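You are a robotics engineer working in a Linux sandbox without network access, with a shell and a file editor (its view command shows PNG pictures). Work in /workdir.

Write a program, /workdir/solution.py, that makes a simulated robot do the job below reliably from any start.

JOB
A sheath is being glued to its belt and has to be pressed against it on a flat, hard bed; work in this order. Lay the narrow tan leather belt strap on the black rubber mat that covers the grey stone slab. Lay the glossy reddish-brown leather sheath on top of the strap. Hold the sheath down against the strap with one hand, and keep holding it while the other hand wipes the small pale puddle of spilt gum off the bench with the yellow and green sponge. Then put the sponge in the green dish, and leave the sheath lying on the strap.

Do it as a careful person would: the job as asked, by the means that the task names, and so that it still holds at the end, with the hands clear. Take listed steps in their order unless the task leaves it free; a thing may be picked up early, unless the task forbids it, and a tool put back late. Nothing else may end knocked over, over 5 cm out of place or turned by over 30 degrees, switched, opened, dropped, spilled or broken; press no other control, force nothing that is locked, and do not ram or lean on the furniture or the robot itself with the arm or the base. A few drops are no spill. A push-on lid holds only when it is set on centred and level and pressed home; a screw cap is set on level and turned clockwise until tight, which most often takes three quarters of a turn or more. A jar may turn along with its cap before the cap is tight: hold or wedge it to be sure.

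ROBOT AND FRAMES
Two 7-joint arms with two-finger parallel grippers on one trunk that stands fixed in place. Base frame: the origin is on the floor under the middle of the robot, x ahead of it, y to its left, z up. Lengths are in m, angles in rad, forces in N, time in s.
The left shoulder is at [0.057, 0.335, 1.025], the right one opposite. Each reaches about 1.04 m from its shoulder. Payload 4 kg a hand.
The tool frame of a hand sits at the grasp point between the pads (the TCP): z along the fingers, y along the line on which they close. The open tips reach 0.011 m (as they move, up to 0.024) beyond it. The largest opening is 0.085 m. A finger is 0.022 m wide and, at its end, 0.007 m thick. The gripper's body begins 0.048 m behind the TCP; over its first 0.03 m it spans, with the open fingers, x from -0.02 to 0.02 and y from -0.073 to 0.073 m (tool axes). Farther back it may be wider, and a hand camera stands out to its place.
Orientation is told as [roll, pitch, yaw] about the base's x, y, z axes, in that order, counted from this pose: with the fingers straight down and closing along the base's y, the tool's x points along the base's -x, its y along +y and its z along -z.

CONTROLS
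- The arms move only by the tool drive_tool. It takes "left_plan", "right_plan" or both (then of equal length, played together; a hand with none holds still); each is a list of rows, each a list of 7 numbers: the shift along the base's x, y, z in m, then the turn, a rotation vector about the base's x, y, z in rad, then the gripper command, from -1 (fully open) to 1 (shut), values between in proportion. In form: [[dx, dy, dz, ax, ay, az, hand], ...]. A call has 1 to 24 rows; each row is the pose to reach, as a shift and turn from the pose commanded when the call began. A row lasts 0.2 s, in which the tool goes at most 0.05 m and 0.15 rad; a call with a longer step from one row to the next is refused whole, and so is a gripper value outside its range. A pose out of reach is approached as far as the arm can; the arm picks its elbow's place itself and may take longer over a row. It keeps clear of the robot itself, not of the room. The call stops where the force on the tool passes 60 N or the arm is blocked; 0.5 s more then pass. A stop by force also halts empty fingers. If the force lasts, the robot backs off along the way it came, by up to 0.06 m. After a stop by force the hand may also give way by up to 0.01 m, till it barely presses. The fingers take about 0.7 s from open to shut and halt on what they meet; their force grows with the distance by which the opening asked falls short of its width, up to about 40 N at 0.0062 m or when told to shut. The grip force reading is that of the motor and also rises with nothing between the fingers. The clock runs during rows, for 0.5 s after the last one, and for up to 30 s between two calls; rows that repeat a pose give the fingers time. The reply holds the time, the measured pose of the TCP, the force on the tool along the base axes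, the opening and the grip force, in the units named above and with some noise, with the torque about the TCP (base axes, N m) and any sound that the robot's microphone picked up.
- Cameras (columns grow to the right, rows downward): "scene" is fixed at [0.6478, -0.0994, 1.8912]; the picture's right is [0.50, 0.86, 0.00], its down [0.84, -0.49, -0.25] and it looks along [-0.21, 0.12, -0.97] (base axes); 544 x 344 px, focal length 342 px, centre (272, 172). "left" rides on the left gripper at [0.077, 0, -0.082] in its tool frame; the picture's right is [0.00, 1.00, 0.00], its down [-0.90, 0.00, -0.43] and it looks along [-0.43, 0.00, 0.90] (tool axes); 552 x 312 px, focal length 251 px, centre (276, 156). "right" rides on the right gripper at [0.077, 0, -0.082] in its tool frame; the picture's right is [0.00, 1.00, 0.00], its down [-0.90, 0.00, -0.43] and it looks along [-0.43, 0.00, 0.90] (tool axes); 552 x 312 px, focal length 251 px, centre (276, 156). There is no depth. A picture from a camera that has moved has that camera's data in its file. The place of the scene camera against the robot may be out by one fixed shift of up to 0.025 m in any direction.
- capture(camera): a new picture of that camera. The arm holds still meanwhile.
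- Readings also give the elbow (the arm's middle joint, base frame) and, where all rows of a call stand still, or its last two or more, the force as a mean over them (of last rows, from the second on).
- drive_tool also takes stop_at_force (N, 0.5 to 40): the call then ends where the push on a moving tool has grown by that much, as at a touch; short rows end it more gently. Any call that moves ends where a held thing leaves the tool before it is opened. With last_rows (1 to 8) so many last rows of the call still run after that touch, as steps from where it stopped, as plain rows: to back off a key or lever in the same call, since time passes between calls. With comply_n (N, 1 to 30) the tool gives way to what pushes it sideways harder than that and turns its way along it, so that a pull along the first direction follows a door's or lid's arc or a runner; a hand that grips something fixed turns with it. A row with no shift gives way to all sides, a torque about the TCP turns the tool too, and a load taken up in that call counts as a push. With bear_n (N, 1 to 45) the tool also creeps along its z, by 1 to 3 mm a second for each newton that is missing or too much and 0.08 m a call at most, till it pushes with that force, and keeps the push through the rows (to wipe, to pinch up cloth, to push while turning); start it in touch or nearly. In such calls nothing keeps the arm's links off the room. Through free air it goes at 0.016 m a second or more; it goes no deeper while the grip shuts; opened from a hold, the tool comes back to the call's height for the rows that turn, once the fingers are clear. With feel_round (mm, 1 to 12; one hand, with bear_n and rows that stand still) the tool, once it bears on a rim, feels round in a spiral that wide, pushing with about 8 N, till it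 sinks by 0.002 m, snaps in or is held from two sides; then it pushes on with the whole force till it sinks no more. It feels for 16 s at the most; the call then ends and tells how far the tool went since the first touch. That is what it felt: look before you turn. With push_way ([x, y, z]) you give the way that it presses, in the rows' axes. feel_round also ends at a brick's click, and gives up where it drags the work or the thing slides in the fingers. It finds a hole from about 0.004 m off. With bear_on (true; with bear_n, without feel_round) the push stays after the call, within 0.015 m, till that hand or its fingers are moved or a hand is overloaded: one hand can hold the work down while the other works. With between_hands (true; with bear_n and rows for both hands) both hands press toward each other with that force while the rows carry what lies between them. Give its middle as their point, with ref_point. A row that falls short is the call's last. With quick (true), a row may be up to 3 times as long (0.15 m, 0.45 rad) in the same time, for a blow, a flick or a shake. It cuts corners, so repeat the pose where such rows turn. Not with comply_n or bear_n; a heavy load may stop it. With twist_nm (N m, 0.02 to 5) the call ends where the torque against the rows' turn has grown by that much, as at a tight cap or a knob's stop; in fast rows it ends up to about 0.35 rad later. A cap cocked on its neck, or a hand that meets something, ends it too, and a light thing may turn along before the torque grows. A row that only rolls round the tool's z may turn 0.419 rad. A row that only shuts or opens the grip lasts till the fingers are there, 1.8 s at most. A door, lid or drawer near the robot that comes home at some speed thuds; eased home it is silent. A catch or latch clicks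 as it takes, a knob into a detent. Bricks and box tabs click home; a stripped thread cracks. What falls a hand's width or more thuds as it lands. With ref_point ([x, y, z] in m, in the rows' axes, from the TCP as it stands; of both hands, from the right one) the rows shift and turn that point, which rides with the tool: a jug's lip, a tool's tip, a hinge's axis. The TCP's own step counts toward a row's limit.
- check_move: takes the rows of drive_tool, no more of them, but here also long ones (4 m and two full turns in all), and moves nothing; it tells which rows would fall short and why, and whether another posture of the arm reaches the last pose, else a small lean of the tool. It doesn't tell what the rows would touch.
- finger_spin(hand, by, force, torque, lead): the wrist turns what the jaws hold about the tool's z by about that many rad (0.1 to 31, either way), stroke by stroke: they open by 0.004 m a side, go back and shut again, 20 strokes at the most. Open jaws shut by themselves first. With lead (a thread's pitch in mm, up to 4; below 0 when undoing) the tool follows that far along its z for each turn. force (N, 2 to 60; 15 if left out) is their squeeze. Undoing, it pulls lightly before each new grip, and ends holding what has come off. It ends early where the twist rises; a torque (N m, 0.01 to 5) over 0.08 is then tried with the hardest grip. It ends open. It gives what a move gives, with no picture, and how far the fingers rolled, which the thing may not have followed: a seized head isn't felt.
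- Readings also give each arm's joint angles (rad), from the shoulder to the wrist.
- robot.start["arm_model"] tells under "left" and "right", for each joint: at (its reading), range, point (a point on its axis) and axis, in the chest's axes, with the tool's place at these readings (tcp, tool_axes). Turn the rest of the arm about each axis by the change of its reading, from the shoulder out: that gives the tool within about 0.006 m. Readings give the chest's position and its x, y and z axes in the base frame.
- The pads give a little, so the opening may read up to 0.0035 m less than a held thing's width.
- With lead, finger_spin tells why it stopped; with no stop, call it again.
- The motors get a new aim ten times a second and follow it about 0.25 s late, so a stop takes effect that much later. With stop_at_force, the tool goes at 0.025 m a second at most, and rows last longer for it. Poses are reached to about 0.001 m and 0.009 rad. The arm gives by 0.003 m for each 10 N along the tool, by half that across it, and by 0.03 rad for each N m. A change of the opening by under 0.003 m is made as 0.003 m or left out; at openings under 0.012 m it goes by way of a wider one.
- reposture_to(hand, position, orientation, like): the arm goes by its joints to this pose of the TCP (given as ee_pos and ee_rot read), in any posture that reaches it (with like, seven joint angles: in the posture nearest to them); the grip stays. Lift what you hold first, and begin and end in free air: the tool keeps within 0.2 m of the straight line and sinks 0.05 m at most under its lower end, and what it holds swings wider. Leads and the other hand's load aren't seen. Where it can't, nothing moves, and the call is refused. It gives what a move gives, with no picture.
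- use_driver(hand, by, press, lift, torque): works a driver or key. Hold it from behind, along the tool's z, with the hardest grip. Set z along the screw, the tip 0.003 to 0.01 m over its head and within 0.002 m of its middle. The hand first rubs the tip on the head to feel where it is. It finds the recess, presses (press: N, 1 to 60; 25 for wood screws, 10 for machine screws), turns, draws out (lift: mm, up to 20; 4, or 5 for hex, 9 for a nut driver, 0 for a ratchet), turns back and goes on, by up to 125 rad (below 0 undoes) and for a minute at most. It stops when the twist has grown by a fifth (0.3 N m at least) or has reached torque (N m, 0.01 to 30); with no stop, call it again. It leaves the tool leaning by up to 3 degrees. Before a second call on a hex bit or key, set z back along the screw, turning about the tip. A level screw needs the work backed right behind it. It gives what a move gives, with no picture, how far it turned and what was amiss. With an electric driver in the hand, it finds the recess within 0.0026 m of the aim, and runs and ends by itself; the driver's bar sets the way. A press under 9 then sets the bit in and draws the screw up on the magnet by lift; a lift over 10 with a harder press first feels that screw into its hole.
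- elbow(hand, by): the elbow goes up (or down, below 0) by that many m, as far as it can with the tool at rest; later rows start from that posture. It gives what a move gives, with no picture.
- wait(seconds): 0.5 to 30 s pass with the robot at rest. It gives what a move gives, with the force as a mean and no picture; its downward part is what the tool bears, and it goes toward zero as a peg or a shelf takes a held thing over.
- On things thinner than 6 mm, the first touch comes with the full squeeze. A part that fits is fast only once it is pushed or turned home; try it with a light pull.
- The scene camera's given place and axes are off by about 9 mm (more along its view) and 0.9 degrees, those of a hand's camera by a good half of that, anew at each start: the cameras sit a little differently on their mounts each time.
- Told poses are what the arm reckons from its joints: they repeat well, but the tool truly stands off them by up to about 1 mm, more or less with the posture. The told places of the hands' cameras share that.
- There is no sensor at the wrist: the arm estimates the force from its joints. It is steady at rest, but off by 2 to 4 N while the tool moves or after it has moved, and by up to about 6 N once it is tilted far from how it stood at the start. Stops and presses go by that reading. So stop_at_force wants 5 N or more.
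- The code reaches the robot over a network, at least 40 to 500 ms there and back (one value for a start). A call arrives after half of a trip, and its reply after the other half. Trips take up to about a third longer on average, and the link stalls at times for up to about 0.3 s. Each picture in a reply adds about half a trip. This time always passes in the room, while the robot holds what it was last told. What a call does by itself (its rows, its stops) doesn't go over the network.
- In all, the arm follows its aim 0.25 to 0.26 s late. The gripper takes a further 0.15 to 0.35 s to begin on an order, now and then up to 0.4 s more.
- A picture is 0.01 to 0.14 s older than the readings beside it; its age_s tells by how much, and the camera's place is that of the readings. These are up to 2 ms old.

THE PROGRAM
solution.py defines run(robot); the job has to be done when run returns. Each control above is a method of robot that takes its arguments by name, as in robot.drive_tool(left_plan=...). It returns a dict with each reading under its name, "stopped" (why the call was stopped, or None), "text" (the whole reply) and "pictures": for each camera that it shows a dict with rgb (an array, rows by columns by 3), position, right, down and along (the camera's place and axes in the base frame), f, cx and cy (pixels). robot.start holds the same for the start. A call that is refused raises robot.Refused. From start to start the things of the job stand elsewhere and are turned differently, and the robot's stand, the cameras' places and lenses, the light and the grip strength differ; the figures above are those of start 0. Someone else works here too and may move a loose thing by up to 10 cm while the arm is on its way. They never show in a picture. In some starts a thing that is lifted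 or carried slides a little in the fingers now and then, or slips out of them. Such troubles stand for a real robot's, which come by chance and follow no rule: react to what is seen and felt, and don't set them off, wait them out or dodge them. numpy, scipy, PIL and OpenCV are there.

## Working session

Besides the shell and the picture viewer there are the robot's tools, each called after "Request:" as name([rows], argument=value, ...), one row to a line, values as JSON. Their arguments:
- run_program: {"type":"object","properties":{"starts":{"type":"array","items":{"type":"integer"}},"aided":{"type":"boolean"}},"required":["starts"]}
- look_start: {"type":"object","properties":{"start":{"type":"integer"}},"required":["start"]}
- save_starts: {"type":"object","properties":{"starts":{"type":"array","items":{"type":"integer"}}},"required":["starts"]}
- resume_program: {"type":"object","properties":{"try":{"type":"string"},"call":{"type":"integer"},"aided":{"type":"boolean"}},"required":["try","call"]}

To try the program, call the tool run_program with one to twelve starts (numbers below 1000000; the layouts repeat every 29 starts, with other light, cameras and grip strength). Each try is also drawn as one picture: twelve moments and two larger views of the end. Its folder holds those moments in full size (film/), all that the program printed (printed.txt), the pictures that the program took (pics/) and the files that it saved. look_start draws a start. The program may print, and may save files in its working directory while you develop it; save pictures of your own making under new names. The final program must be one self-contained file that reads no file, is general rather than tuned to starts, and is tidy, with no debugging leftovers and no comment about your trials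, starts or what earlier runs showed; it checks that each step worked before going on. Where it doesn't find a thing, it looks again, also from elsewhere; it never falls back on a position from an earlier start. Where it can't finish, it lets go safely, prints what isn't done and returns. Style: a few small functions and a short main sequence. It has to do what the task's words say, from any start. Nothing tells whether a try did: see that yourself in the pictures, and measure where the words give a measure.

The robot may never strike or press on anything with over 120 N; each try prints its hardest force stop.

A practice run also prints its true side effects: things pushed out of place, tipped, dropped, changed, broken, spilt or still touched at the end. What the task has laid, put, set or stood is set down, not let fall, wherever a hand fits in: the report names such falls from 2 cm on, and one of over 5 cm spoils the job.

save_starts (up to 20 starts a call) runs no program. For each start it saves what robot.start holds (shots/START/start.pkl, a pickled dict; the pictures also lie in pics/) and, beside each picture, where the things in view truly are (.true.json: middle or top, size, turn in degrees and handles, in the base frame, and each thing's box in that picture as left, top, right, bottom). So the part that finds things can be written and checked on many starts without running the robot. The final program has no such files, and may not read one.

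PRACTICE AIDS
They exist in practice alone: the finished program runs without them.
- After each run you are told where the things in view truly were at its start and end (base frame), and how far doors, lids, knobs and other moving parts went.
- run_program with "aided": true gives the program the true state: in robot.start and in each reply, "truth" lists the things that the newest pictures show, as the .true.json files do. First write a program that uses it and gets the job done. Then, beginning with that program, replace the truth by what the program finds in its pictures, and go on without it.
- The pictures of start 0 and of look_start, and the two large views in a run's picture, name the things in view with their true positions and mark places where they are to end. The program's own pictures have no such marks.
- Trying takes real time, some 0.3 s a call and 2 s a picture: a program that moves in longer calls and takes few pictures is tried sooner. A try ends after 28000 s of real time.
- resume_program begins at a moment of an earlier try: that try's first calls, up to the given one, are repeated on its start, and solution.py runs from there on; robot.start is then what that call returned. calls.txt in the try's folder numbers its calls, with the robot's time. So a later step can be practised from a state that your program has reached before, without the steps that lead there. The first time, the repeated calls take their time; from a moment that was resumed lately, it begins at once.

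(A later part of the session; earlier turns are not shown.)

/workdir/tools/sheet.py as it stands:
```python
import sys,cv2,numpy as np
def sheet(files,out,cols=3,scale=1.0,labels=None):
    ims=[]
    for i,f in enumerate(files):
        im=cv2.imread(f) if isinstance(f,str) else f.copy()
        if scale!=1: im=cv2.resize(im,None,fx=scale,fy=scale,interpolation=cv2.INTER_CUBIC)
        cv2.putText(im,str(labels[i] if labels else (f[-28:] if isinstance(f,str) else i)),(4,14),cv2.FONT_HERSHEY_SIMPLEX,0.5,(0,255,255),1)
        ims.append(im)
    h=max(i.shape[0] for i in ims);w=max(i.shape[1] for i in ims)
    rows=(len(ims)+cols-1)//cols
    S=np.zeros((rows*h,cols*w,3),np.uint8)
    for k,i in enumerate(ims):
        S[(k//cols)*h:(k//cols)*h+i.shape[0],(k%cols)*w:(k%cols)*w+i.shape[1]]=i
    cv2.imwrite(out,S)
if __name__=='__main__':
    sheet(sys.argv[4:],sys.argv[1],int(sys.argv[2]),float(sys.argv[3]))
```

View /workdir/view/a.png

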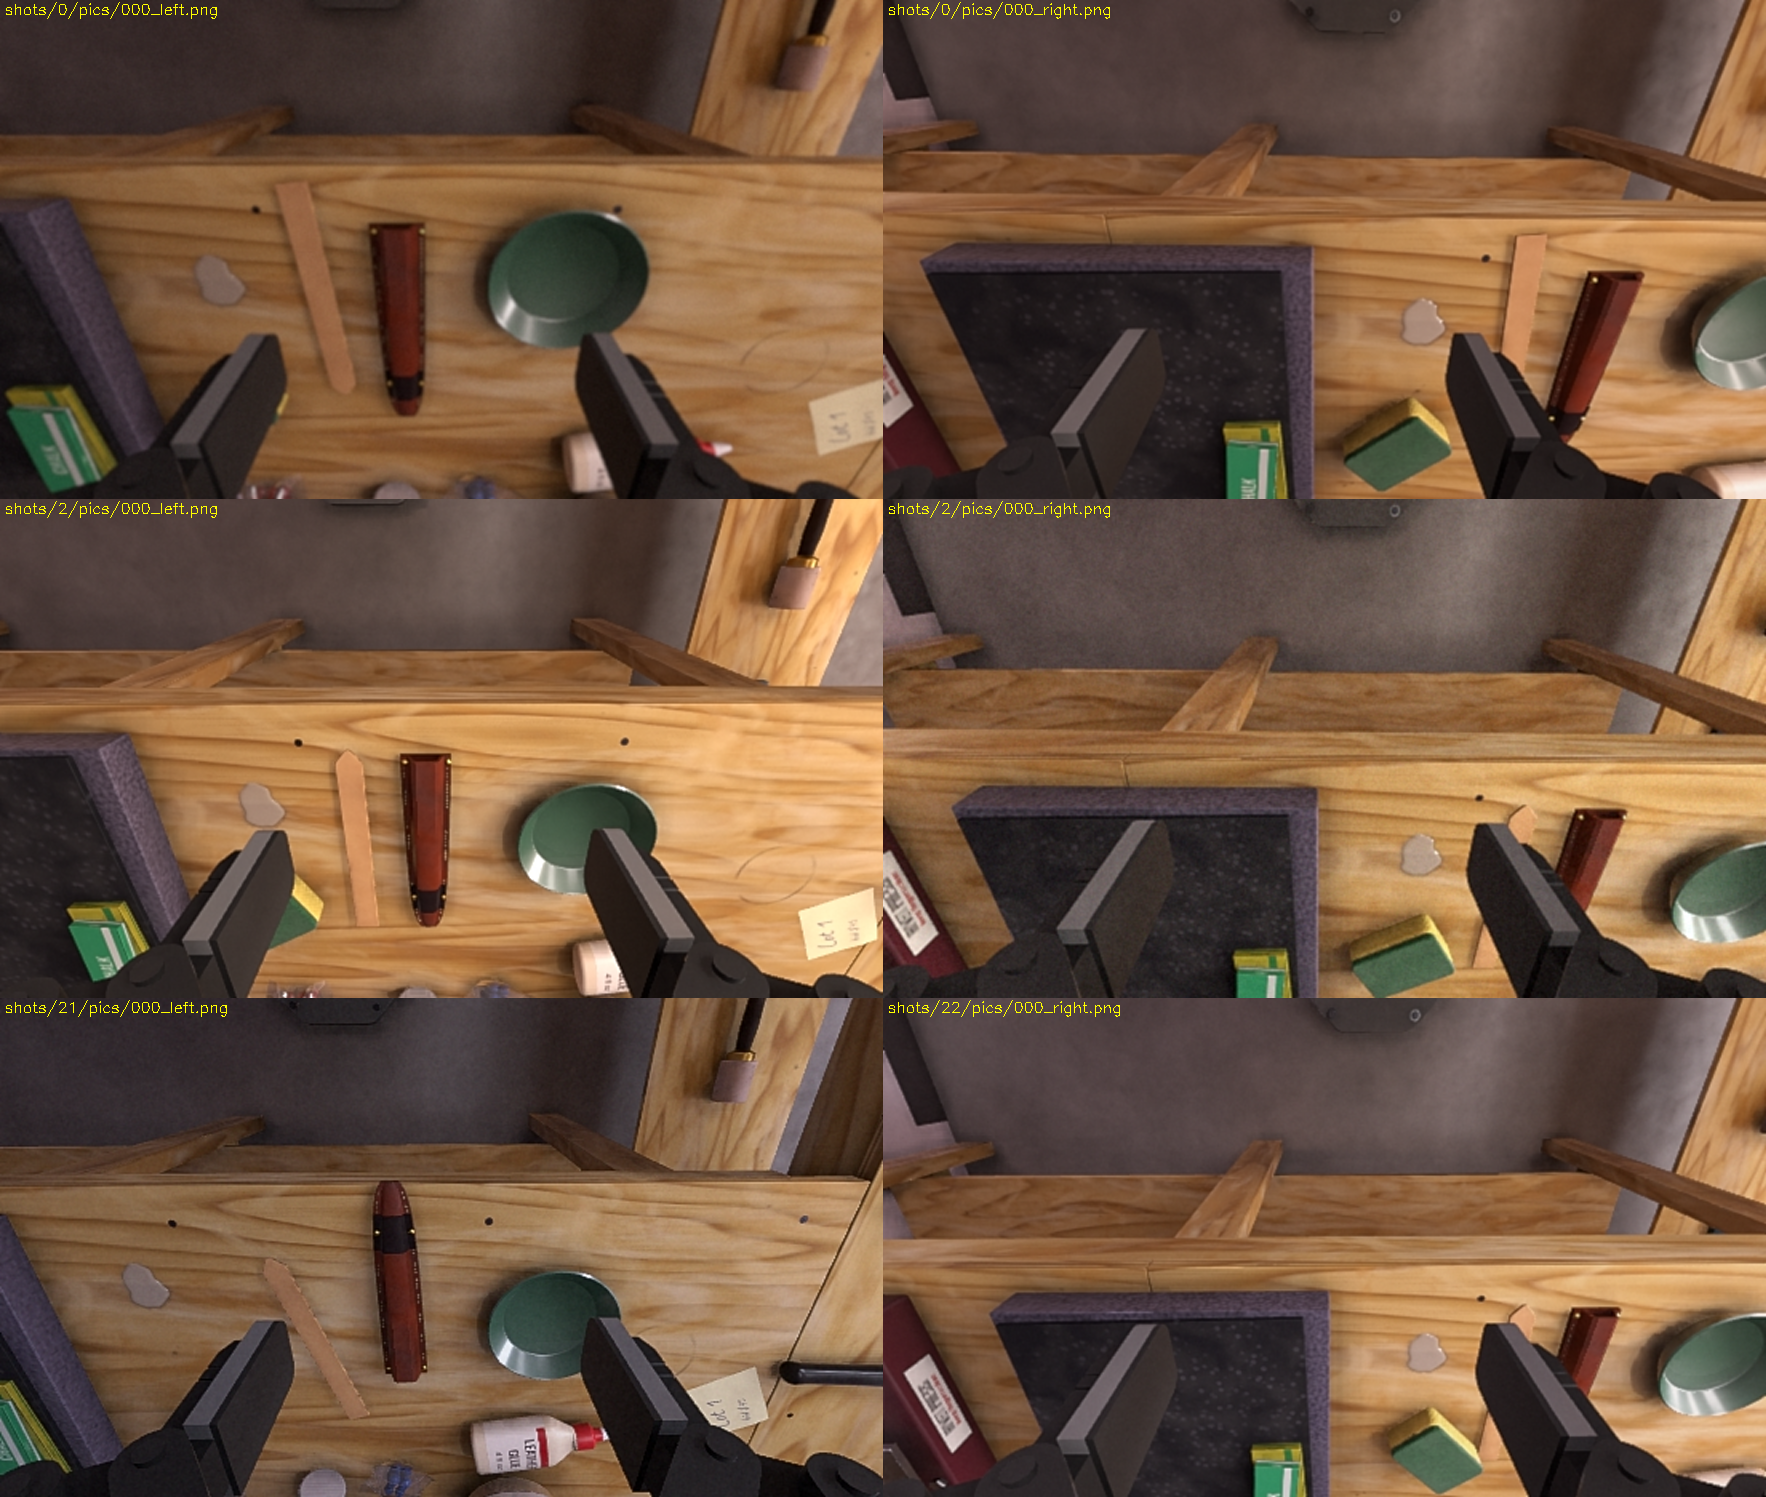

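```bash
cd /workdir; cat > tools/common.py <<'E'
import json,pickle,numpy as np,cv2,sys,glob,os
sys.path.insert(0,'/workdir/tools');sys.path.insert(0,'/workdir')
from sheet import sheet
def load(png):
    d=json.load(open(png[:-4]+'.json'))
    p={k:(np.array(v) if isinstance(v,list) else v) for k,v in d.items()}
    p['rgb']=cv2.imread(png)[:,:,::-1].copy()
    return p
def truth(s):
    T={}
    for c in ('scene','left','right'):
        for t in json.load(open(f'/workdir/shots/{s}/pics/000_{c}.true.json'))['things']: T[t['name']]=t
    return T
def ortho(p,z,x0,x1,y0,y1,res):
    xs=np.arange(x0,x1,res);ys=np.arange(y0,y1,res)
    X,Y=np.meshgrid(xs,ys,indexing='ij')
    d=np.stack([X,Y,np.full_like(X,z)],-1)-p['position']
    w=d@p['along'];u=p['cx']-.5+p['f']*(d@p['right'])/w;v=p['cy']-.5+p['f']*(d@p['down'])/w
    return cv2.remap(p['rgb'],u.astype('f4'),v.astype('f4'),cv2.INTER_LINEAR)
E
cat > tools/t1.py <<'E'
from common import *
ims=[]
for s,c in [(0,'scene'),(16,'scene'),(22,'scene'),(18,'scene'),(2,'left'),(21,'left')]:
    p=load(f'/workdir/shots/{s}/pics/000_{c}.png')
    o=ortho(p,0.912,0.38,0.85,-0.25,0.55,0.002)
    L=np.log(cv2.GaussianBlur(o.astype('f4'),(0,0),0.8)+4)
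    a=L[...,0]-L[...,1];b=L[...,1]-L[...,2]
    m=o.sum(-1)>250
    a0=np.median(a[m]);b0=np.median(b[m])
    g=lambda x:cv2.cvtColor(np.clip(x,0,255).astype('u1'),cv2.COLOR_GRAY2BGR)
    k=np.polyfit(b[m&(abs(b-b0)<.2)&(abs(a-a0)<.15)],a[m&(abs(b-b0)<.2)&(abs(a-a0)<.15)],1);print(s,a0,b0,k)
    ims+= [o[:,:,::-1].copy(),g(128+(a-a0)*700),g(128+(b-b0)*400),g(128+((a-a0)-0.55*(b-b0))*1000)]
sheet(ims,'/workdir/view/a.png',4)
E
cd tools; python3 t1.py
```

```text
0 0.27244997 0.36158037 [0.45517686 0.11438184]
16 0.29324722 0.393466 [0.44937467 0.12039877]
22 0.41406846 0.4815426 [0.41469717 0.22252419]
18 0.241472 0.34297132 [0.39688575 0.11101963]
2 0.3101735 0.4463339 [0.43633319 0.12345955]
21 0.25317097 0.31305838 [0.39934829 0.13159893]
```

View /workdir/view/a.png

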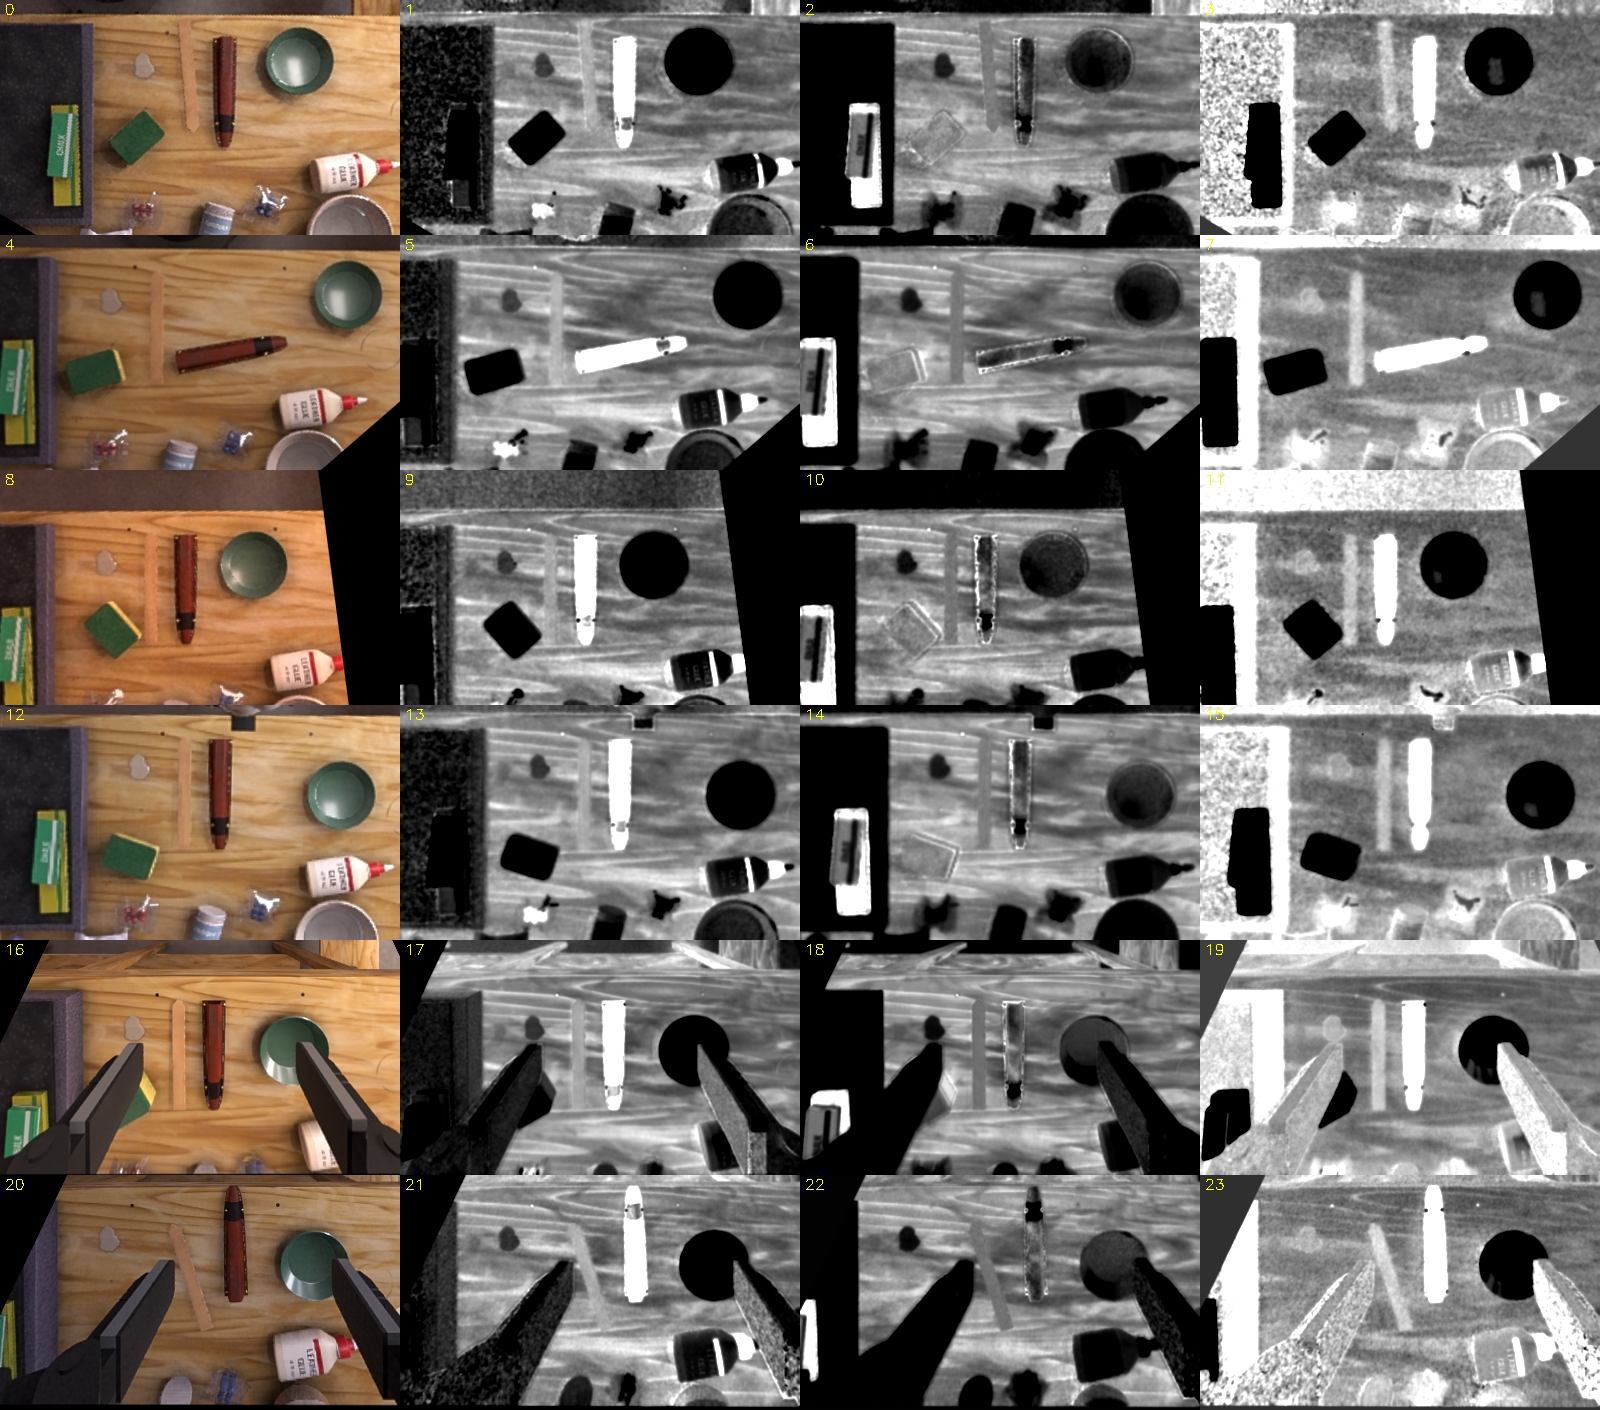

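```bash
cd /workdir; cat > tools/motion.py <<'E'
import numpy as np
from scipy.spatial.transform import Rotation as Rot
DOWN=np.diag([-1.,1.,-1.])
BENCH=0.91
def axes(p):
    return Rot.from_rotvec([p[4],p[5],0]).as_matrix()@Rot.from_euler('z',p[3]).as_matrix()@DOWN
def lean(d,a):
    return np.array([np.sin(d),-np.cos(d)])*a
class Arm:
    def __init__(s,robot,side):
        s.r=robot;s.side=side;s.gap=0.085;s.last=robot.start
        s.mid=np.pi if side=='left' else -np.pi
        s.yaw=0.0
        if robot.start['time_s']>0:
            s.yaw=s.mid;s.gap=robot.start[side+'_finger_gap']
            if robot.start[side+'_grasp_force']>10:s.gap=0
    def get(s,k): return np.array(s.last[f'{s.side}_{k}'])
    def pose(s):
        R=Rot.from_euler('xyz',s.get('ee_rot')).as_matrix()
        z=R[:,2];ax=np.cross([0,0,1],z);t=ax/max(np.linalg.norm(ax),1e-9)*np.arccos(np.clip(z[2],-1,1))
        Y=Rot.from_rotvec(-t).as_matrix()@R
        y=np.arctan2(Y[1,0],Y[0,0]);y=s.yaw+(y-s.yaw+np.pi)%(2*np.pi)-np.pi
        return np.array([*s.get('ee_pos'),y,t[0],t[1]])
    def move(s,goal,gap=None,step=0.04,hold=0,**kw):
        if gap is not None:s.gap=gap
        a=s.pose();goal=np.array(goal,float);d=goal-a
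        n=int(np.ceil(max(np.linalg.norm(d[:3])/step,(abs(d[3])+np.linalg.norm(d[4:]))/0.13,1)))
        path=[a+d*(i+1)/n for i in range(n)]+[goal]*hold
        for i in range(0,len(path),20):
            a=s.pose();A=axes(a)
            rows=[[*(p[:3]-a[:3]),*Rot.from_matrix(axes(p)@A.T).as_rotvec(),1-2*s.gap/0.085] for p in path[i:i+20]]
            s.last=s.r.drive_tool(**{s.side+'_plan':[[float(v) for v in r] for r in rows]},**kw)
            s.yaw=path[i:i+20][-1][3]
            s.show(goal)
            if s.last['stopped']:break
        return s.last
    def still(s,gap=None,n=5,**kw):
        if gap is not None:s.gap=gap
        s.last=s.r.drive_tool(**{s.side+'_plan':[[0,0,0,0,0,0,1-2*s.gap/0.085]]*n},**kw);s.show(s.pose())
        return s.last
    def show(s,goal):
        print(s.side[0],'t%.1f'%s.last['time_s'],np.round(s.pose(),4),'err',np.round((s.pose()-goal)[:3]*1000,1),'F',s.get('contact_force'),'gap',s.get('finger_gap'),s.get('grasp_force'),s.last['stopped'],list(s.last.get('pictures',{})))
np.set_printoptions(suppress=True,linewidth=200)
E
cat tools/motion.py > solution.py; cat >> solution.py <<'E'
def run(robot):
    T={t['name']:t for t in robot.start['truth']}
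    R=Arm(robot,'right');L=Arm(robot,'left')
    def cap(c):
        r=robot.capture(camera=c)
        for t in r['truth']:
            T[t['name']]=t
            if t['name'] in('leather strap','russet sheath','sponge'):print('   ',c,{k:v for k,v in t.items() if k!='box'})
        return r
    L.move([0.42,0.40,1.15,np.pi,0,0])
    print(L.last['text'])
    st=T['leather strap'];c=np.array(st['centre']);y=np.radians((st['yaw']+90)%180-90)
    R.move([c[0]-0.04,c[1]-0.02,1.09,y-np.pi,*lean(y,0.4)])
    print(R.get('joint angles'))
    cap('right');cap('scene')
    t=lean(y,0.0)
    R.move([c[0],c[1],0.98,y-np.pi,*t],gap=0.045)
    cap('right')
    R.move([c[0],c[1],0.945,y-np.pi,*t])
    r=R.move([c[0],c[1],0.92,y-np.pi,*t],step=0.003,stop_at_force=6)
    print(r['text'])
    R.still()
    p=R.pose();p[2]+=0.002;R.move(p)
    R.still(gap=0.0)
    cap('right')
    p=R.pose();p[2]=1.02;R.move(p,step=0.02)
    cap('right');cap('scene');cap('left')
    m=np.array(T['pounding mat']['centre'])
    g=[m[0]-0.05,m[1]-0.03]
    R.move([*g,1.02,-np.pi,0,0]);cap('right')
    R.move([*g,0.985,-np.pi,0,0])
    R.move([*g,0.96,-np.pi,0,0],step=0.003,stop_at_force=6)
    p=R.pose();p[2]+=0.001;R.move(p)
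    R.still(gap=0.045)
    R.move([*g,1.04,-np.pi,0,0]);cap('right')
    R.move([g[0]-0.04,g[1],1.12,-np.pi,*lean(0,0.4)],gap=0.085);cap('right');cap('scene')
    st=T['russet sheath'];c=np.array(st['centre']);y=np.radians((st['yaw']+90)%180-90)
    c[0]-=0.015
    R.move([c[0]-0.04,c[1]-0.04,1.09,y-np.pi,*lean(y,0.4)]);cap('right')
    t=lean(y,0.35)
    R.move([c[0],c[1],0.99,y-np.pi,*t],gap=0.07);cap('right')
    R.move([c[0],c[1],0.945,y-np.pi,*t])
    R.move([c[0],c[1],0.92,y-np.pi,*t],step=0.003,stop_at_force=6)
    p=R.pose();p[2]+=0.004;R.move(p)
    R.still(gap=0.0);cap('right')
    p=R.pose();p[2]=1.02;p[1]-=0.03;R.move(p,step=0.02);cap('right')
    R.move([*g,1.02,-np.pi,*lean(0,0.35)]);cap('right')
    R.move([*g,0.99,-np.pi,*lean(0,0.35)])
    R.move([*g,0.96,-np.pi,*lean(0,0.35)],step=0.003,stop_at_force=6);cap('right')
    R.still(gap=0.07)
    R.move([g[0]-0.04,g[1],1.12,-np.pi,*lean(0,0.4)]);cap('right');cap('scene')
    R.move([*g,1.01,-np.pi,0,0],gap=0.0)
    R.move([*g,0.97,-np.pi,0,0],step=0.003,stop_at_force=6)
    r=R.still(bear_n=12,bear_on=True,n=8);print(r['text']);cap('right');cap('scene')
    print(robot.wait(seconds=1)['text'])
E
```

```text
(no output)
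```

Request:
run_program(starts=[0], aided=true)

```text
start 0: the program ran to its end; ended at 78 s after 55 calls; force stops 0; side effects: strap is still touched; picture: runs/003_start0/film.png
truly, at the start (base frame, m): leather strap middle [0.528, 0.109, 0.912], turned 5.0 degrees; pounding mat middle [0.622, -0.235, 0.948], turned -179.0 degrees; russet sheath middle [0.56, 0.18, 0.919], turned 180.0 degrees; sponge middle [0.651, 0.005, 0.926]; green dish middle [0.499, 0.32, 0.922], turned 81.0 degrees; pack of chalk middle [0.665, -0.139, 0.963], turned 175.0 degrees; granite slab middle [0.625, -0.23, 0.927], turned 180.0 degrees; pack of tracing film middle [0.685, -0.132, 0.955], turned -178.0 degrees; glue bottle middle [0.711, 0.434, 0.929], turned -171.0 degrees; bag of blue beads middle [0.78, 0.259, 0.93]
truly, at the end (base frame, m): leather strap middle [0.574, -0.265, 0.953], turned 0.0 degrees; pounding mat middle [0.622, -0.235, 0.948], turned -179.0 degrees; russet sheath middle [0.515, 0.138, 0.919], turned -177.0 degrees; sponge middle [0.651, 0.005, 0.926]; green dish middle [0.499, 0.32, 0.922], turned 81.0 degrees; granite slab middle [0.625, -0.23, 0.927], turned 180.0 degrees; pack of chalk middle [0.665, -0.139, 0.963], turned 175.0 degrees; pack of tracing film middle [0.685, -0.132, 0.955], turned -178.0 degrees; press ram middle [0.59, -0.535, 1.123], slid to 0.0 (shut 0.0, open 0.023); bag of red beads middle [0.794, 0.018, 0.926]; glue bottle middle [0.711, 0.434, 0.929], turned -171.0 degrees; bag of wool pads middle [0.879, -0.05, 0.926]; yellow note middle [0.676, 0.651, 0.911], its own corners [[0.698, 0.706, 0.91], [0.617, 0.663, 0.911], [0.653, 0.596, 0.91], [0.734, 0.639, 0.91]], 100% lying open; yellow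 note middle [0.246, 0.73, 0.92], its own corners [[0.295, 0.76, 0.91], [0.195, 0.757, 0.91], [0.197, 0.699, 0.91], [0.297, 0.702, 0.91]], 87% lying open; bag of blue beads middle [0.78, 0.259, 0.93]
truly, parts that move: press ram slides from 0 (shut) to 23 (open) mm: 0 at the start, 0 to 0 on the way, 0 at the end; press lever turns from 0 (shut) to 26 (open) degrees: -0 at the start, -0 to -0 on the way, -0 at the end
t_joint angles: [-0.574, 0.152, -0.456, 1.377, 0.063, 1.627, 0.124]
left_elbow: [0.1079, 0.368, 1.4411]
right_ee_pos: [0.5725, -0.2646, 0.9779]
right_ee_rot: [0.0, 0.005, -3.135]
right_contact_force: [-2.9, 1.3, 12.3]
right_mean force: [-3.14, 0.61, 10.64]
right_still pressing with: 12
right_ft_torque: [0.01, 0.04, -0.13]
right_finger_gap: 0.0
right_grasp_force: 30.1
right_joint angles: [0.243, 0.541, 0.199, 1.353, -0.108, 1.253, -0.031]
right_elbow: [0.2729, -0.2831, 1.3851]
right joints allow a turn about the tool's z of: [3.665, -3.84]
chest position: [-0.0003, 0.0001, 1.0249]
chest axes: [[1.0, 0.0, 0.0003], [0.0, 1.0, -0.0001], [-0.0003, 0.0001, 1.0]]
    right {'name': 'leather strap', 'centre': [0.574, -0.265, 0.953], 'size': [0.223, 0.025, 0.004], 'yaw': 0.0, 'tilt': 0, 'foot_top_z': [0.951, 0.954]}
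    right {'name': 'russet sheath', 'centre': [0.515, 0.138, 0.919], 'size': [0.217, 0.046, 0.019], 'yaw': -177.0, 'tilt': 0, 'foot_top_z': [0.91, 0.929]}
    right {'name': 'sponge', 'centre': [0.651, 0.005, 0.926], 'corners': [[0.659, -0.049, 0.913], [0.703, -0.008, 0.913], [0.643, 0.058, 0.927], [0.599, 0.018, 0.913]], 'top_z': 0.942}
    scene {'name': 'leather strap', 'centre': [0.574, -0.265, 0.953], 'size': [0.223, 0.025, 0.004], 'yaw': 0.0, 'tilt': 0, 'foot_top_z': [0.951, 0.954]}
    scene {'name': 'russet sheath', 'centre': [0.515, 0.138, 0.919], 'size': [0.217, 0.046, 0.019], 'yaw': -177.0, 'tilt': 0, 'foot_top_z': [0.91, 0.929]}
    scene {'name': 'sponge', 'centre': [0.651, 0.005, 0.926], 'corners': [[0.659, -0.049, 0.913], [0.703, -0.008, 0.913], [0.643, 0.058, 0.927], [0.599, 0.018, 0.913]], 'top_z': 0.942}
time_s: 77.8
left_ee_pos: [0.4201, 0.4, 1.1502]
left_ee_rot: [0.003, 0.002, -3.14]
left_contact_force: [-0.2, 0.4, -0.2]
left_mean force: [-0.16, 0.33, -0.27]
left_ft_torque: [-0.06, -0.33, -0.07]
left_finger_gap: 0.0851
left_grasp_force: 0.0
left_joint angles: [-0.574, 0.152, -0.456, 1.377, 0.063, 1.627, 0.124]
left_elbow: [0.1079, 0.368, 1.4411]
right_ee_pos: [0.5729, -0.2649, 0.9777]
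right_ee_rot: [0.0, 0.005, -3.135]
right_contact_force: [-2.1, 1.2, 12.2]
right_mean force: [-2.37, 1.18, 12.24]
right_still pressing with: 12
right_ft_torque: [-0.02, 0.04, -0.08]
right_finger_gap: 0.0
right_grasp_force: 30.1
right_joint angles: [0.243, 0.541, 0.199, 1.353, -0.108, 1.251, -0.03]
right_elbow: [0.2729, -0.2831, 1.3851]
chest position: [-0.0003, 0.0001, 1.0249]
chest axes: [[1.0, 0.0, 0.0002], [0.0, 1.0, -0.0001], [-0.0002, 0.0001, 1.0]]
```

```bash
cd /workdir/runs/003_start0; ls . pics | tr '\n' ' '; grep -v "^left_\|^right_\|^chest\|sponge" printed.txt | cut -c1-190 | sed "s/'name': //; s/'size': [^]]*\], //"
```

```text
.: calls.txt film film.png pics printed.txt solution.py  pics: 000_left.json 000_left.png 000_right.json 000_right.png 000_scene.json 000_scene.png 007_right.json 007_right.png 008_scene.json 008_scene.png 010_right.json 010_right.png 018_right.json 018_right.png 020_right.json 020_right.png 021_scene.json 021_scene.png 022_left.json 022_left.png 024_right.json 024_right.png 031_right.json 031_right.png 034_right.json 034_right.png 035_scene.json 035_scene.png 037_right.json 037_right.png 039_right.json 039_right.png 046_right.json 046_right.png 048_right.json 048_right.png 051_right.json 051_right.png 054_right.json 054_right.png 058_right.json 058_right.png 059_scene.json 059_scene.png 064_right.json 064_right.png 065_scene.json 065_scene.png l t4.7 [ 0.4173  0.3631  1.1472  2.511  -0.0002 -0.0036] err [ -2.7 -36.9  -2.8] F [-1.3  0.  -0.6] gap 0.0851 0.1 None []
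l t6.5 [ 0.4204  0.4     1.1499  3.1472 -0.005  -0.    ] err [ 0.4  0.  -0.1] F [-0.9  0.6  0.4] gap 0.0851 0.1 None []
time_s: 6.5
left joints allow a turn about the tool's z of: [3.665, -3.142]
r t11.2 [ 0.4571  0.0461  1.1012 -2.2628  0.0235 -0.2922] err [-30.9 -42.9  11.2] F [ 0.2 -0.7  0.8] gap 0.0851 0.1 None []
r t13.4 [ 0.4878  0.0891  1.0896 -3.0518  0.0321 -0.3987] err [-0.2  0.1 -0.4] F [-1.  -0.2 -0.3] gap 0.0851 0.1 None []
[ 1.204  0.511  0.51   1.161  0.016  1.215 -0.702]
    right {'leather strap', 'centre': [0.528, 0.109, 0.912], 'yaw': 5.0, 'tilt': 0, 'foot_top_z': [0.91, 0.913]}
    right {'russet sheath', 'centre': [0.56, 0.18, 0.919], 'yaw': 180.0, 'tilt': 0, 'foot_top_z': [0.91, 0.929]}
    scene {'leather strap', 'centre': [0.528, 0.109, 0.912], 'yaw': 5.0, 'tilt': 0, 'foot_top_z': [0.91, 0.913]}
    scene {'russet sheath', 'centre': [0.56, 0.18, 0.919], 'yaw': 180.0, 'tilt': 0, 'foot_top_z': [0.91, 0.929]}
r t15.9 [ 0.5282  0.1076  0.9798 -3.058   0.001   0.0001] err [ 0.2 -1.4 -0.2] F [-0.3  0.  -0.3] gap 0.0452 0.0 None []
    right {'leather strap', 'centre': [0.528, 0.109, 0.912], 'yaw': 5.0, 'tilt': 0, 'foot_top_z': [0.91, 0.913]}
    right {'russet sheath', 'centre': [0.56, 0.18, 0.919], 'yaw': 180.0, 'tilt': 0, 'foot_top_z': [0.91, 0.929]}
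r t17.5 [ 0.5273  0.1104  0.9449 -3.056   0.001   0.0001] err [-0.7  1.4 -0.1] F [ 0.7  0.4 -0.2] gap 0.0452 0.1 None []
r t19.9 [ 0.528   0.1096  0.9319 -3.056   0.001   0.0001] err [ 0.   0.6 11.9] F [-0.1  0.8  1.6] gap 0.0452 0.1 stopped in row 8 (right hand): the force on the tool changed by as much as wa
time_s: 19.9
right joints allow a turn about the tool's z of: [2.793, -3.84]
stopped in row 8 (right hand): the force on the tool changed by as much as was asked; the commanded pose now lies on the row's line, as far along as the tool got
r t21.7 [ 0.5281  0.1096  0.9319 -3.056   0.0012 -0.0019] err [0. 0. 0.] F [0.1 0.9 1.3] gap 0.0452 0.3 None []
r t22.7 [ 0.528   0.1095  0.9343 -3.056   0.0032 -0.0017] err [-0.1 -0.1  0.4] F [0.1 0.7 0. ] gap 0.0452 0.1 None []
r t25.0 [ 0.5279  0.1096  0.9339 -3.056   0.0012 -0.0019] err [0. 0. 0.] F [0.7 0.7 1.3] gap 0.0248 39.3 None []
    right {'leather strap', 'centre': [0.528, 0.11, 0.912], 'yaw': 5.0, 'tilt': 0, 'foot_top_z': [0.91, 0.914]}
    right {'russet sheath', 'centre': [0.56, 0.18, 0.919], 'yaw': 180.0, 'tilt': 0, 'foot_top_z': [0.91, 0.929]}
r t27.2 [ 0.5284  0.109   1.0195 -3.058   0.001   0.0001] err [ 0.5 -0.6 -0.5] F [-0.8 -0.6 -0.6] gap 0.0248 39.9 None []
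    right {'leather strap', 'centre': [0.528, 0.11, 0.997], 'yaw': 5.0, 'tilt': 0, 'foot_top_z': [0.996, 0.999]}
    right {'russet sheath', 'centre': [0.56, 0.18, 0.919], 'yaw': 180.0, 'tilt': 0, 'foot_top_z': [0.91, 0.929]}
    scene {'leather strap', 'centre': [0.528, 0.11, 0.997], 'yaw': 5.0, 'tilt': 0, 'foot_top_z': [0.996, 0.999]}
    scene {'russet sheath', 'centre': [0.56, 0.18, 0.919], 'yaw': 180.0, 'tilt': 0, 'foot_top_z': [0.91, 0.929]}
    left {'leather strap', 'centre': [0.528, 0.11, 0.998], 'yaw': 5.0, 'tilt': 0, 'foot_top_z': [0.996, 0.999]}
    left {'russet sheath', 'centre': [0.56, 0.18, 0.919], 'yaw': 180.0, 'tilt': 0, 'foot_top_z': [0.91, 0.929]}
r t31.2 [ 0.5714 -0.2646  1.02   -3.135  -0.002  -0.004 ] err [-0.6  0.4  0. ] F [ 0.1  1.1 -1.2] gap 0.0248 39.8 None []
    right {'leather strap', 'centre': [0.572, -0.265, 0.998], 'yaw': 0.0, 'tilt': 1, 'foot_top_z': [0.996, 1.0]}
    right {'russet sheath', 'centre': [0.56, 0.18, 0.919], 'yaw': 180.0, 'tilt': 0, 'foot_top_z': [0.91, 0.929]}
r t32.6 [ 0.5724 -0.2652  0.9862 -3.1452  0.      0.002 ] err [ 0.4 -0.2  1.2] F [-0.8  0.  -0.6] gap 0.0248 39.2 None []
r t34.6 [ 0.5726 -0.2651  0.975  -3.1452 -0.002   0.002 ] err [ 0.6 -0.1 15. ] F [-1.3  0.5  1.3] gap 0.0248 39.5 stopped in row 6 (right hand): the force on the tool changed by as much as w
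r t35.6 [ 0.5724 -0.2652  0.9756 -3.1432 -0.002   0.002 ] err [-0.2 -0.1 -0.4] F [-0.8  0.5  0.2] gap 0.0248 39.9 None []
r t38.0 [ 0.5724 -0.2652  0.9758 -3.1452 -0.002   0.002 ] err [0. 0. 0.] F [-0.8  0.5  0.4] gap 0.0448 0.0 None []
r t39.2 [ 0.5712 -0.2647  1.0404 -3.135  -0.001  -0.    ] err [-0.8  0.3  0.4] F [-0.4  1.2 -1.4] gap 0.0448 0.0 None []
    right {'leather strap', 'centre': [0.573, -0.265, 0.953], 'yaw': 0.0, 'tilt': 0, 'foot_top_z': [0.951, 0.954]}
    right {'russet sheath', 'centre': [0.56, 0.18, 0.919], 'yaw': 180.0, 'tilt': 0, 'foot_top_z': [0.91, 0.929]}
r t41.1 [ 0.5321 -0.2647  1.1193 -3.142   0.0055 -0.403 ] err [ 0.1  0.3 -0.7] F [-0.6 -0.2  0.1] gap 0.0848 0.1 None []
    right {'leather strap', 'centre': [0.573, -0.265, 0.953], 'yaw': 0.0, 'tilt': 0, 'foot_top_z': [0.951, 0.954]}
    right {'russet sheath', 'centre': [0.56, 0.18, 0.919], 'yaw': 180.0, 'tilt': 0, 'foot_top_z': [0.91, 0.929]}
    scene {'leather strap', 'centre': [0.573, -0.265, 0.953], 'yaw': 0.0, 'tilt': 0, 'foot_top_z': [0.951, 0.954]}
    scene {'russet sheath', 'centre': [0.56, 0.18, 0.919], 'yaw': 180.0, 'tilt': 0, 'foot_top_z': [0.91, 0.929]}
r t44.9 [ 0.5053  0.1398  1.0901 -3.143  -0.0091 -0.4   ] err [ 0.3 -0.2  0.1] F [-0.4  0.5 -0.4] gap 0.0848 0.0 None []
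    right {'leather strap', 'centre': [0.573, -0.265, 0.953], 'yaw': 0.0, 'tilt': 0, 'foot_top_z': [0.951, 0.954]}
    right {'russet sheath', 'centre': [0.56, 0.18, 0.919], 'yaw': 180.0, 'tilt': 0, 'foot_top_z': [0.91, 0.929]}
r t46.7 [ 0.5453  0.1797  0.9918 -3.1384  0.0097 -0.352 ] err [ 0.3 -0.3  1.8] F [-0.2  0.1  0.6] gap 0.07 0.1 None []
    right {'leather strap', 'centre': [0.573, -0.265, 0.953], 'yaw': 0.0, 'tilt': 0, 'foot_top_z': [0.951, 0.954]}
    right {'russet sheath', 'centre': [0.515, 0.138, 0.919], 'yaw': -177.0, 'tilt': 0, 'foot_top_z': [0.91, 0.929]}
r t48.2 [ 0.5453  0.1801  0.9436 -3.1452 -0.0012 -0.347 ] err [ 0.3  0.1 -1.4] F [0.1 0.8 1.9] gap 0.07 0.6 None []
r t49.7 [ 0.5452  0.1803  0.9435 -3.1455 -0.0033 -0.347 ] err [ 0.2  0.3 23.5] F [-0.4  0.4  1.3] gap 0.07 0.6 stopped in row 4 (right hand): the force on the tool changed by as much as was 
r t50.7 [ 0.5448  0.1797  0.947  -3.1452 -0.0012 -0.347 ] err [-0.4 -0.6 -0.5] F [ 0.7  0.8 -1. ] gap 0.07 0.1 None []
r t53.3 [ 0.5448  0.1798  0.9471 -3.1452 -0.0012 -0.347 ] err [0. 0. 0.] F [ 0.6  0.8 -0.9] gap 0.0 29.3 None []
    right {'leather strap', 'centre': [0.573, -0.265, 0.953], 'yaw': 0.0, 'tilt': 0, 'foot_top_z': [0.951, 0.954]}
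    right {'russet sheath', 'centre': [0.515, 0.138, 0.919], 'yaw': -177.0, 'tilt': 0, 'foot_top_z': [0.91, 0.929]}
r t55.5 [ 0.5449  0.1499  1.0198 -3.145  -0.0002 -0.346 ] err [ 0.1  0.1 -0.2] F [-0.9  0.6 -0.8] gap 0.0 29.3 None []
    right {'leather strap', 'centre': [0.573, -0.265, 0.953], 'yaw': 0.0, 'tilt': 0, 'foot_top_z': [0.951, 0.954]}
    right {'russet sheath', 'centre': [0.515, 0.138, 0.919], 'yaw': -177.0, 'tilt': 0, 'foot_top_z': [0.91, 0.929]}
r t58.8 [ 0.5715 -0.2642  1.0205 -3.1432 -0.0006 -0.354 ] err [-0.5  0.8  0.5] F [0.2 0.4 0. ] gap 0.0 29.1 None []
    right {'leather strap', 'centre': [0.573, -0.265, 0.953], 'yaw': 0.0, 'tilt': 0, 'foot_top_z': [0.951, 0.954]}
    right {'russet sheath', 'centre': [0.515, 0.138, 0.919], 'yaw': -177.0, 'tilt': 0, 'foot_top_z': [0.91, 0.929]}
r t60.2 [ 0.5723 -0.2656  0.9904 -3.1344  0.0006 -0.354 ] err [ 0.3 -0.6  0.4] F [ 0.5 -0.7 -0.6] gap 0.0 29.1 None []
r t62.2 [ 0.5722 -0.2654  0.9803 -3.1439 -0.0046 -0.351 ] err [ 0.2 -0.4 20.3] F [0.3 0.  1.2] gap 0.0 30.1 stopped in row 6 (right hand): the force on the tool changed by as much as was ask
    right {'leather strap', 'centre': [0.573, -0.265, 0.953], 'yaw': 0.0, 'tilt': 0, 'foot_top_z': [0.951, 0.954]}
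    right {'russet sheath', 'centre': [0.515, 0.138, 0.919], 'yaw': -177.0, 'tilt': 0, 'foot_top_z': [0.91, 0.929]}
r t65.2 [ 0.5722 -0.2654  0.98   -3.1439 -0.0046 -0.351 ] err [0. 0. 0.] F [0.4 0.1 0. ] gap 0.07 0.0 None []
r t66.8 [ 0.5319 -0.2652  1.1202 -3.1394  0.0037 -0.398 ] err [-0.1 -0.2  0.2] F [-0.7 -0.2  0.1] gap 0.0697 0.1 None []
    right {'leather strap', 'centre': [0.573, -0.265, 0.953], 'yaw': 0.0, 'tilt': 0, 'foot_top_z': [0.951, 0.954]}
    right {'russet sheath', 'centre': [0.515, 0.138, 0.919], 'yaw': -177.0, 'tilt': 0, 'foot_top_z': [0.91, 0.929]}
    scene {'leather strap', 'centre': [0.573, -0.265, 0.953], 'yaw': 0.0, 'tilt': 0, 'foot_top_z': [0.951, 0.954]}
    scene {'russet sheath', 'centre': [0.515, 0.138, 0.919], 'yaw': -177.0, 'tilt': 0, 'foot_top_z': [0.91, 0.929]}
r t69.2 [ 0.5725 -0.2645  1.0099 -3.1452 -0.002   0.002 ] err [ 0.5  0.5 -0.1] F [0.  1.  0.5] gap 0.0 32.1 None []
r t72.8 [ 0.5722 -0.2645  0.9783 -3.136  -0.001  -0.    ] err [0.2 0.5 8.3] F [-0.9  0.6  2.3] gap 0.0 29.6 stopped in row 14 (right hand): the force on the tool changed by as much as was as
r t75.2 [ 0.5725 -0.2646  0.9779 -3.135   0.     -0.005 ] err [0. 0. 0.] F [-2.9  1.3 12.3] gap 0.0 30.1 None []
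time_s: 75.2
right joints allow a turn about the tool's z of: [3.665, -3.84]
    right {'leather strap', 'centre': [0.574, -0.265, 0.953], 'yaw': 0.0, 'tilt': 0, 'foot_top_z': [0.951, 0.954]}
    right {'russet sheath', 'centre': [0.515, 0.138, 0.919], 'yaw': -177.0, 'tilt': 0, 'foot_top_z': [0.91, 0.929]}
    scene {'leather strap', 'centre': [0.574, -0.265, 0.953], 'yaw': 0.0, 'tilt': 0, 'foot_top_z': [0.951, 0.954]}
    scene {'russet sheath', 'centre': [0.515, 0.138, 0.919], 'yaw': -177.0, 'tilt': 0, 'foot_top_z': [0.91, 0.929]}
time_s: 77.8
```

View /workdir/runs/003_start0/film.png

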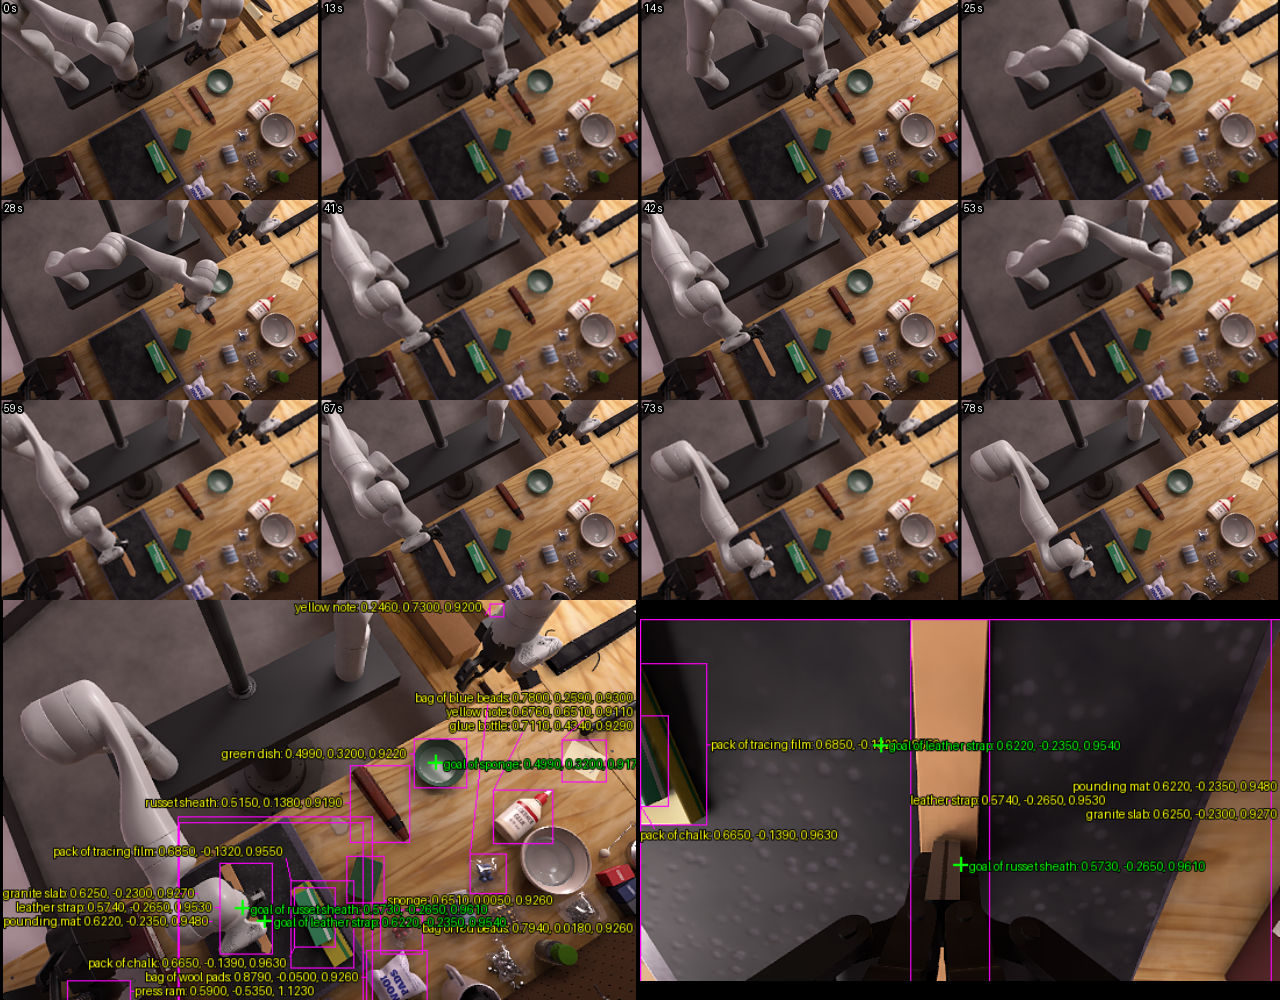

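```bash
cd /workdir/runs/003_start0/pics; python3 /workdir/tools/sheet.py /workdir/view/a.png 3 1 007_right.png 010_right.png 018_right.png 020_right.png 031_right.png 034_right.png 037_right.png 039_right.png 046_right.png; cat 007_right.json; echo; cat 010_right.json; head -12 ../calls.txt | cut -c1-150
```

```text
{"position": [0.5272, 0.0928, 1.1947], "right": [0.0893, -0.9961, 0.0021], "down": [-0.9951, -0.0891, 0.045], "along": [-0.0447, -0.006, -0.999], "f": 250.6, "cx": 276.0, "cy": 156.0, "age_s": 0.091}
{"position": [0.6048, 0.1142, 1.0611], "right": [0.0866, -0.9963, -0.0031], "down": [-0.8997, -0.0795, 0.4293], "along": [-0.4279, -0.0343, -0.9032], "f": 250.6, "cx": 276.0, "cy": 156.0, "age_s": 0.095}1 4.7 s drive_tool
2 6.5 s drive_tool
3 11.2 s drive_tool
4 13.4 s drive_tool
5 13.7 s capture
6 14.1 s capture
7 15.9 s drive_tool
8 16.3 s capture
9 17.5 s drive_tool
10 19.9 s drive_tool
11 21.7 s drive_tool
12 22.7 s drive_tool
```

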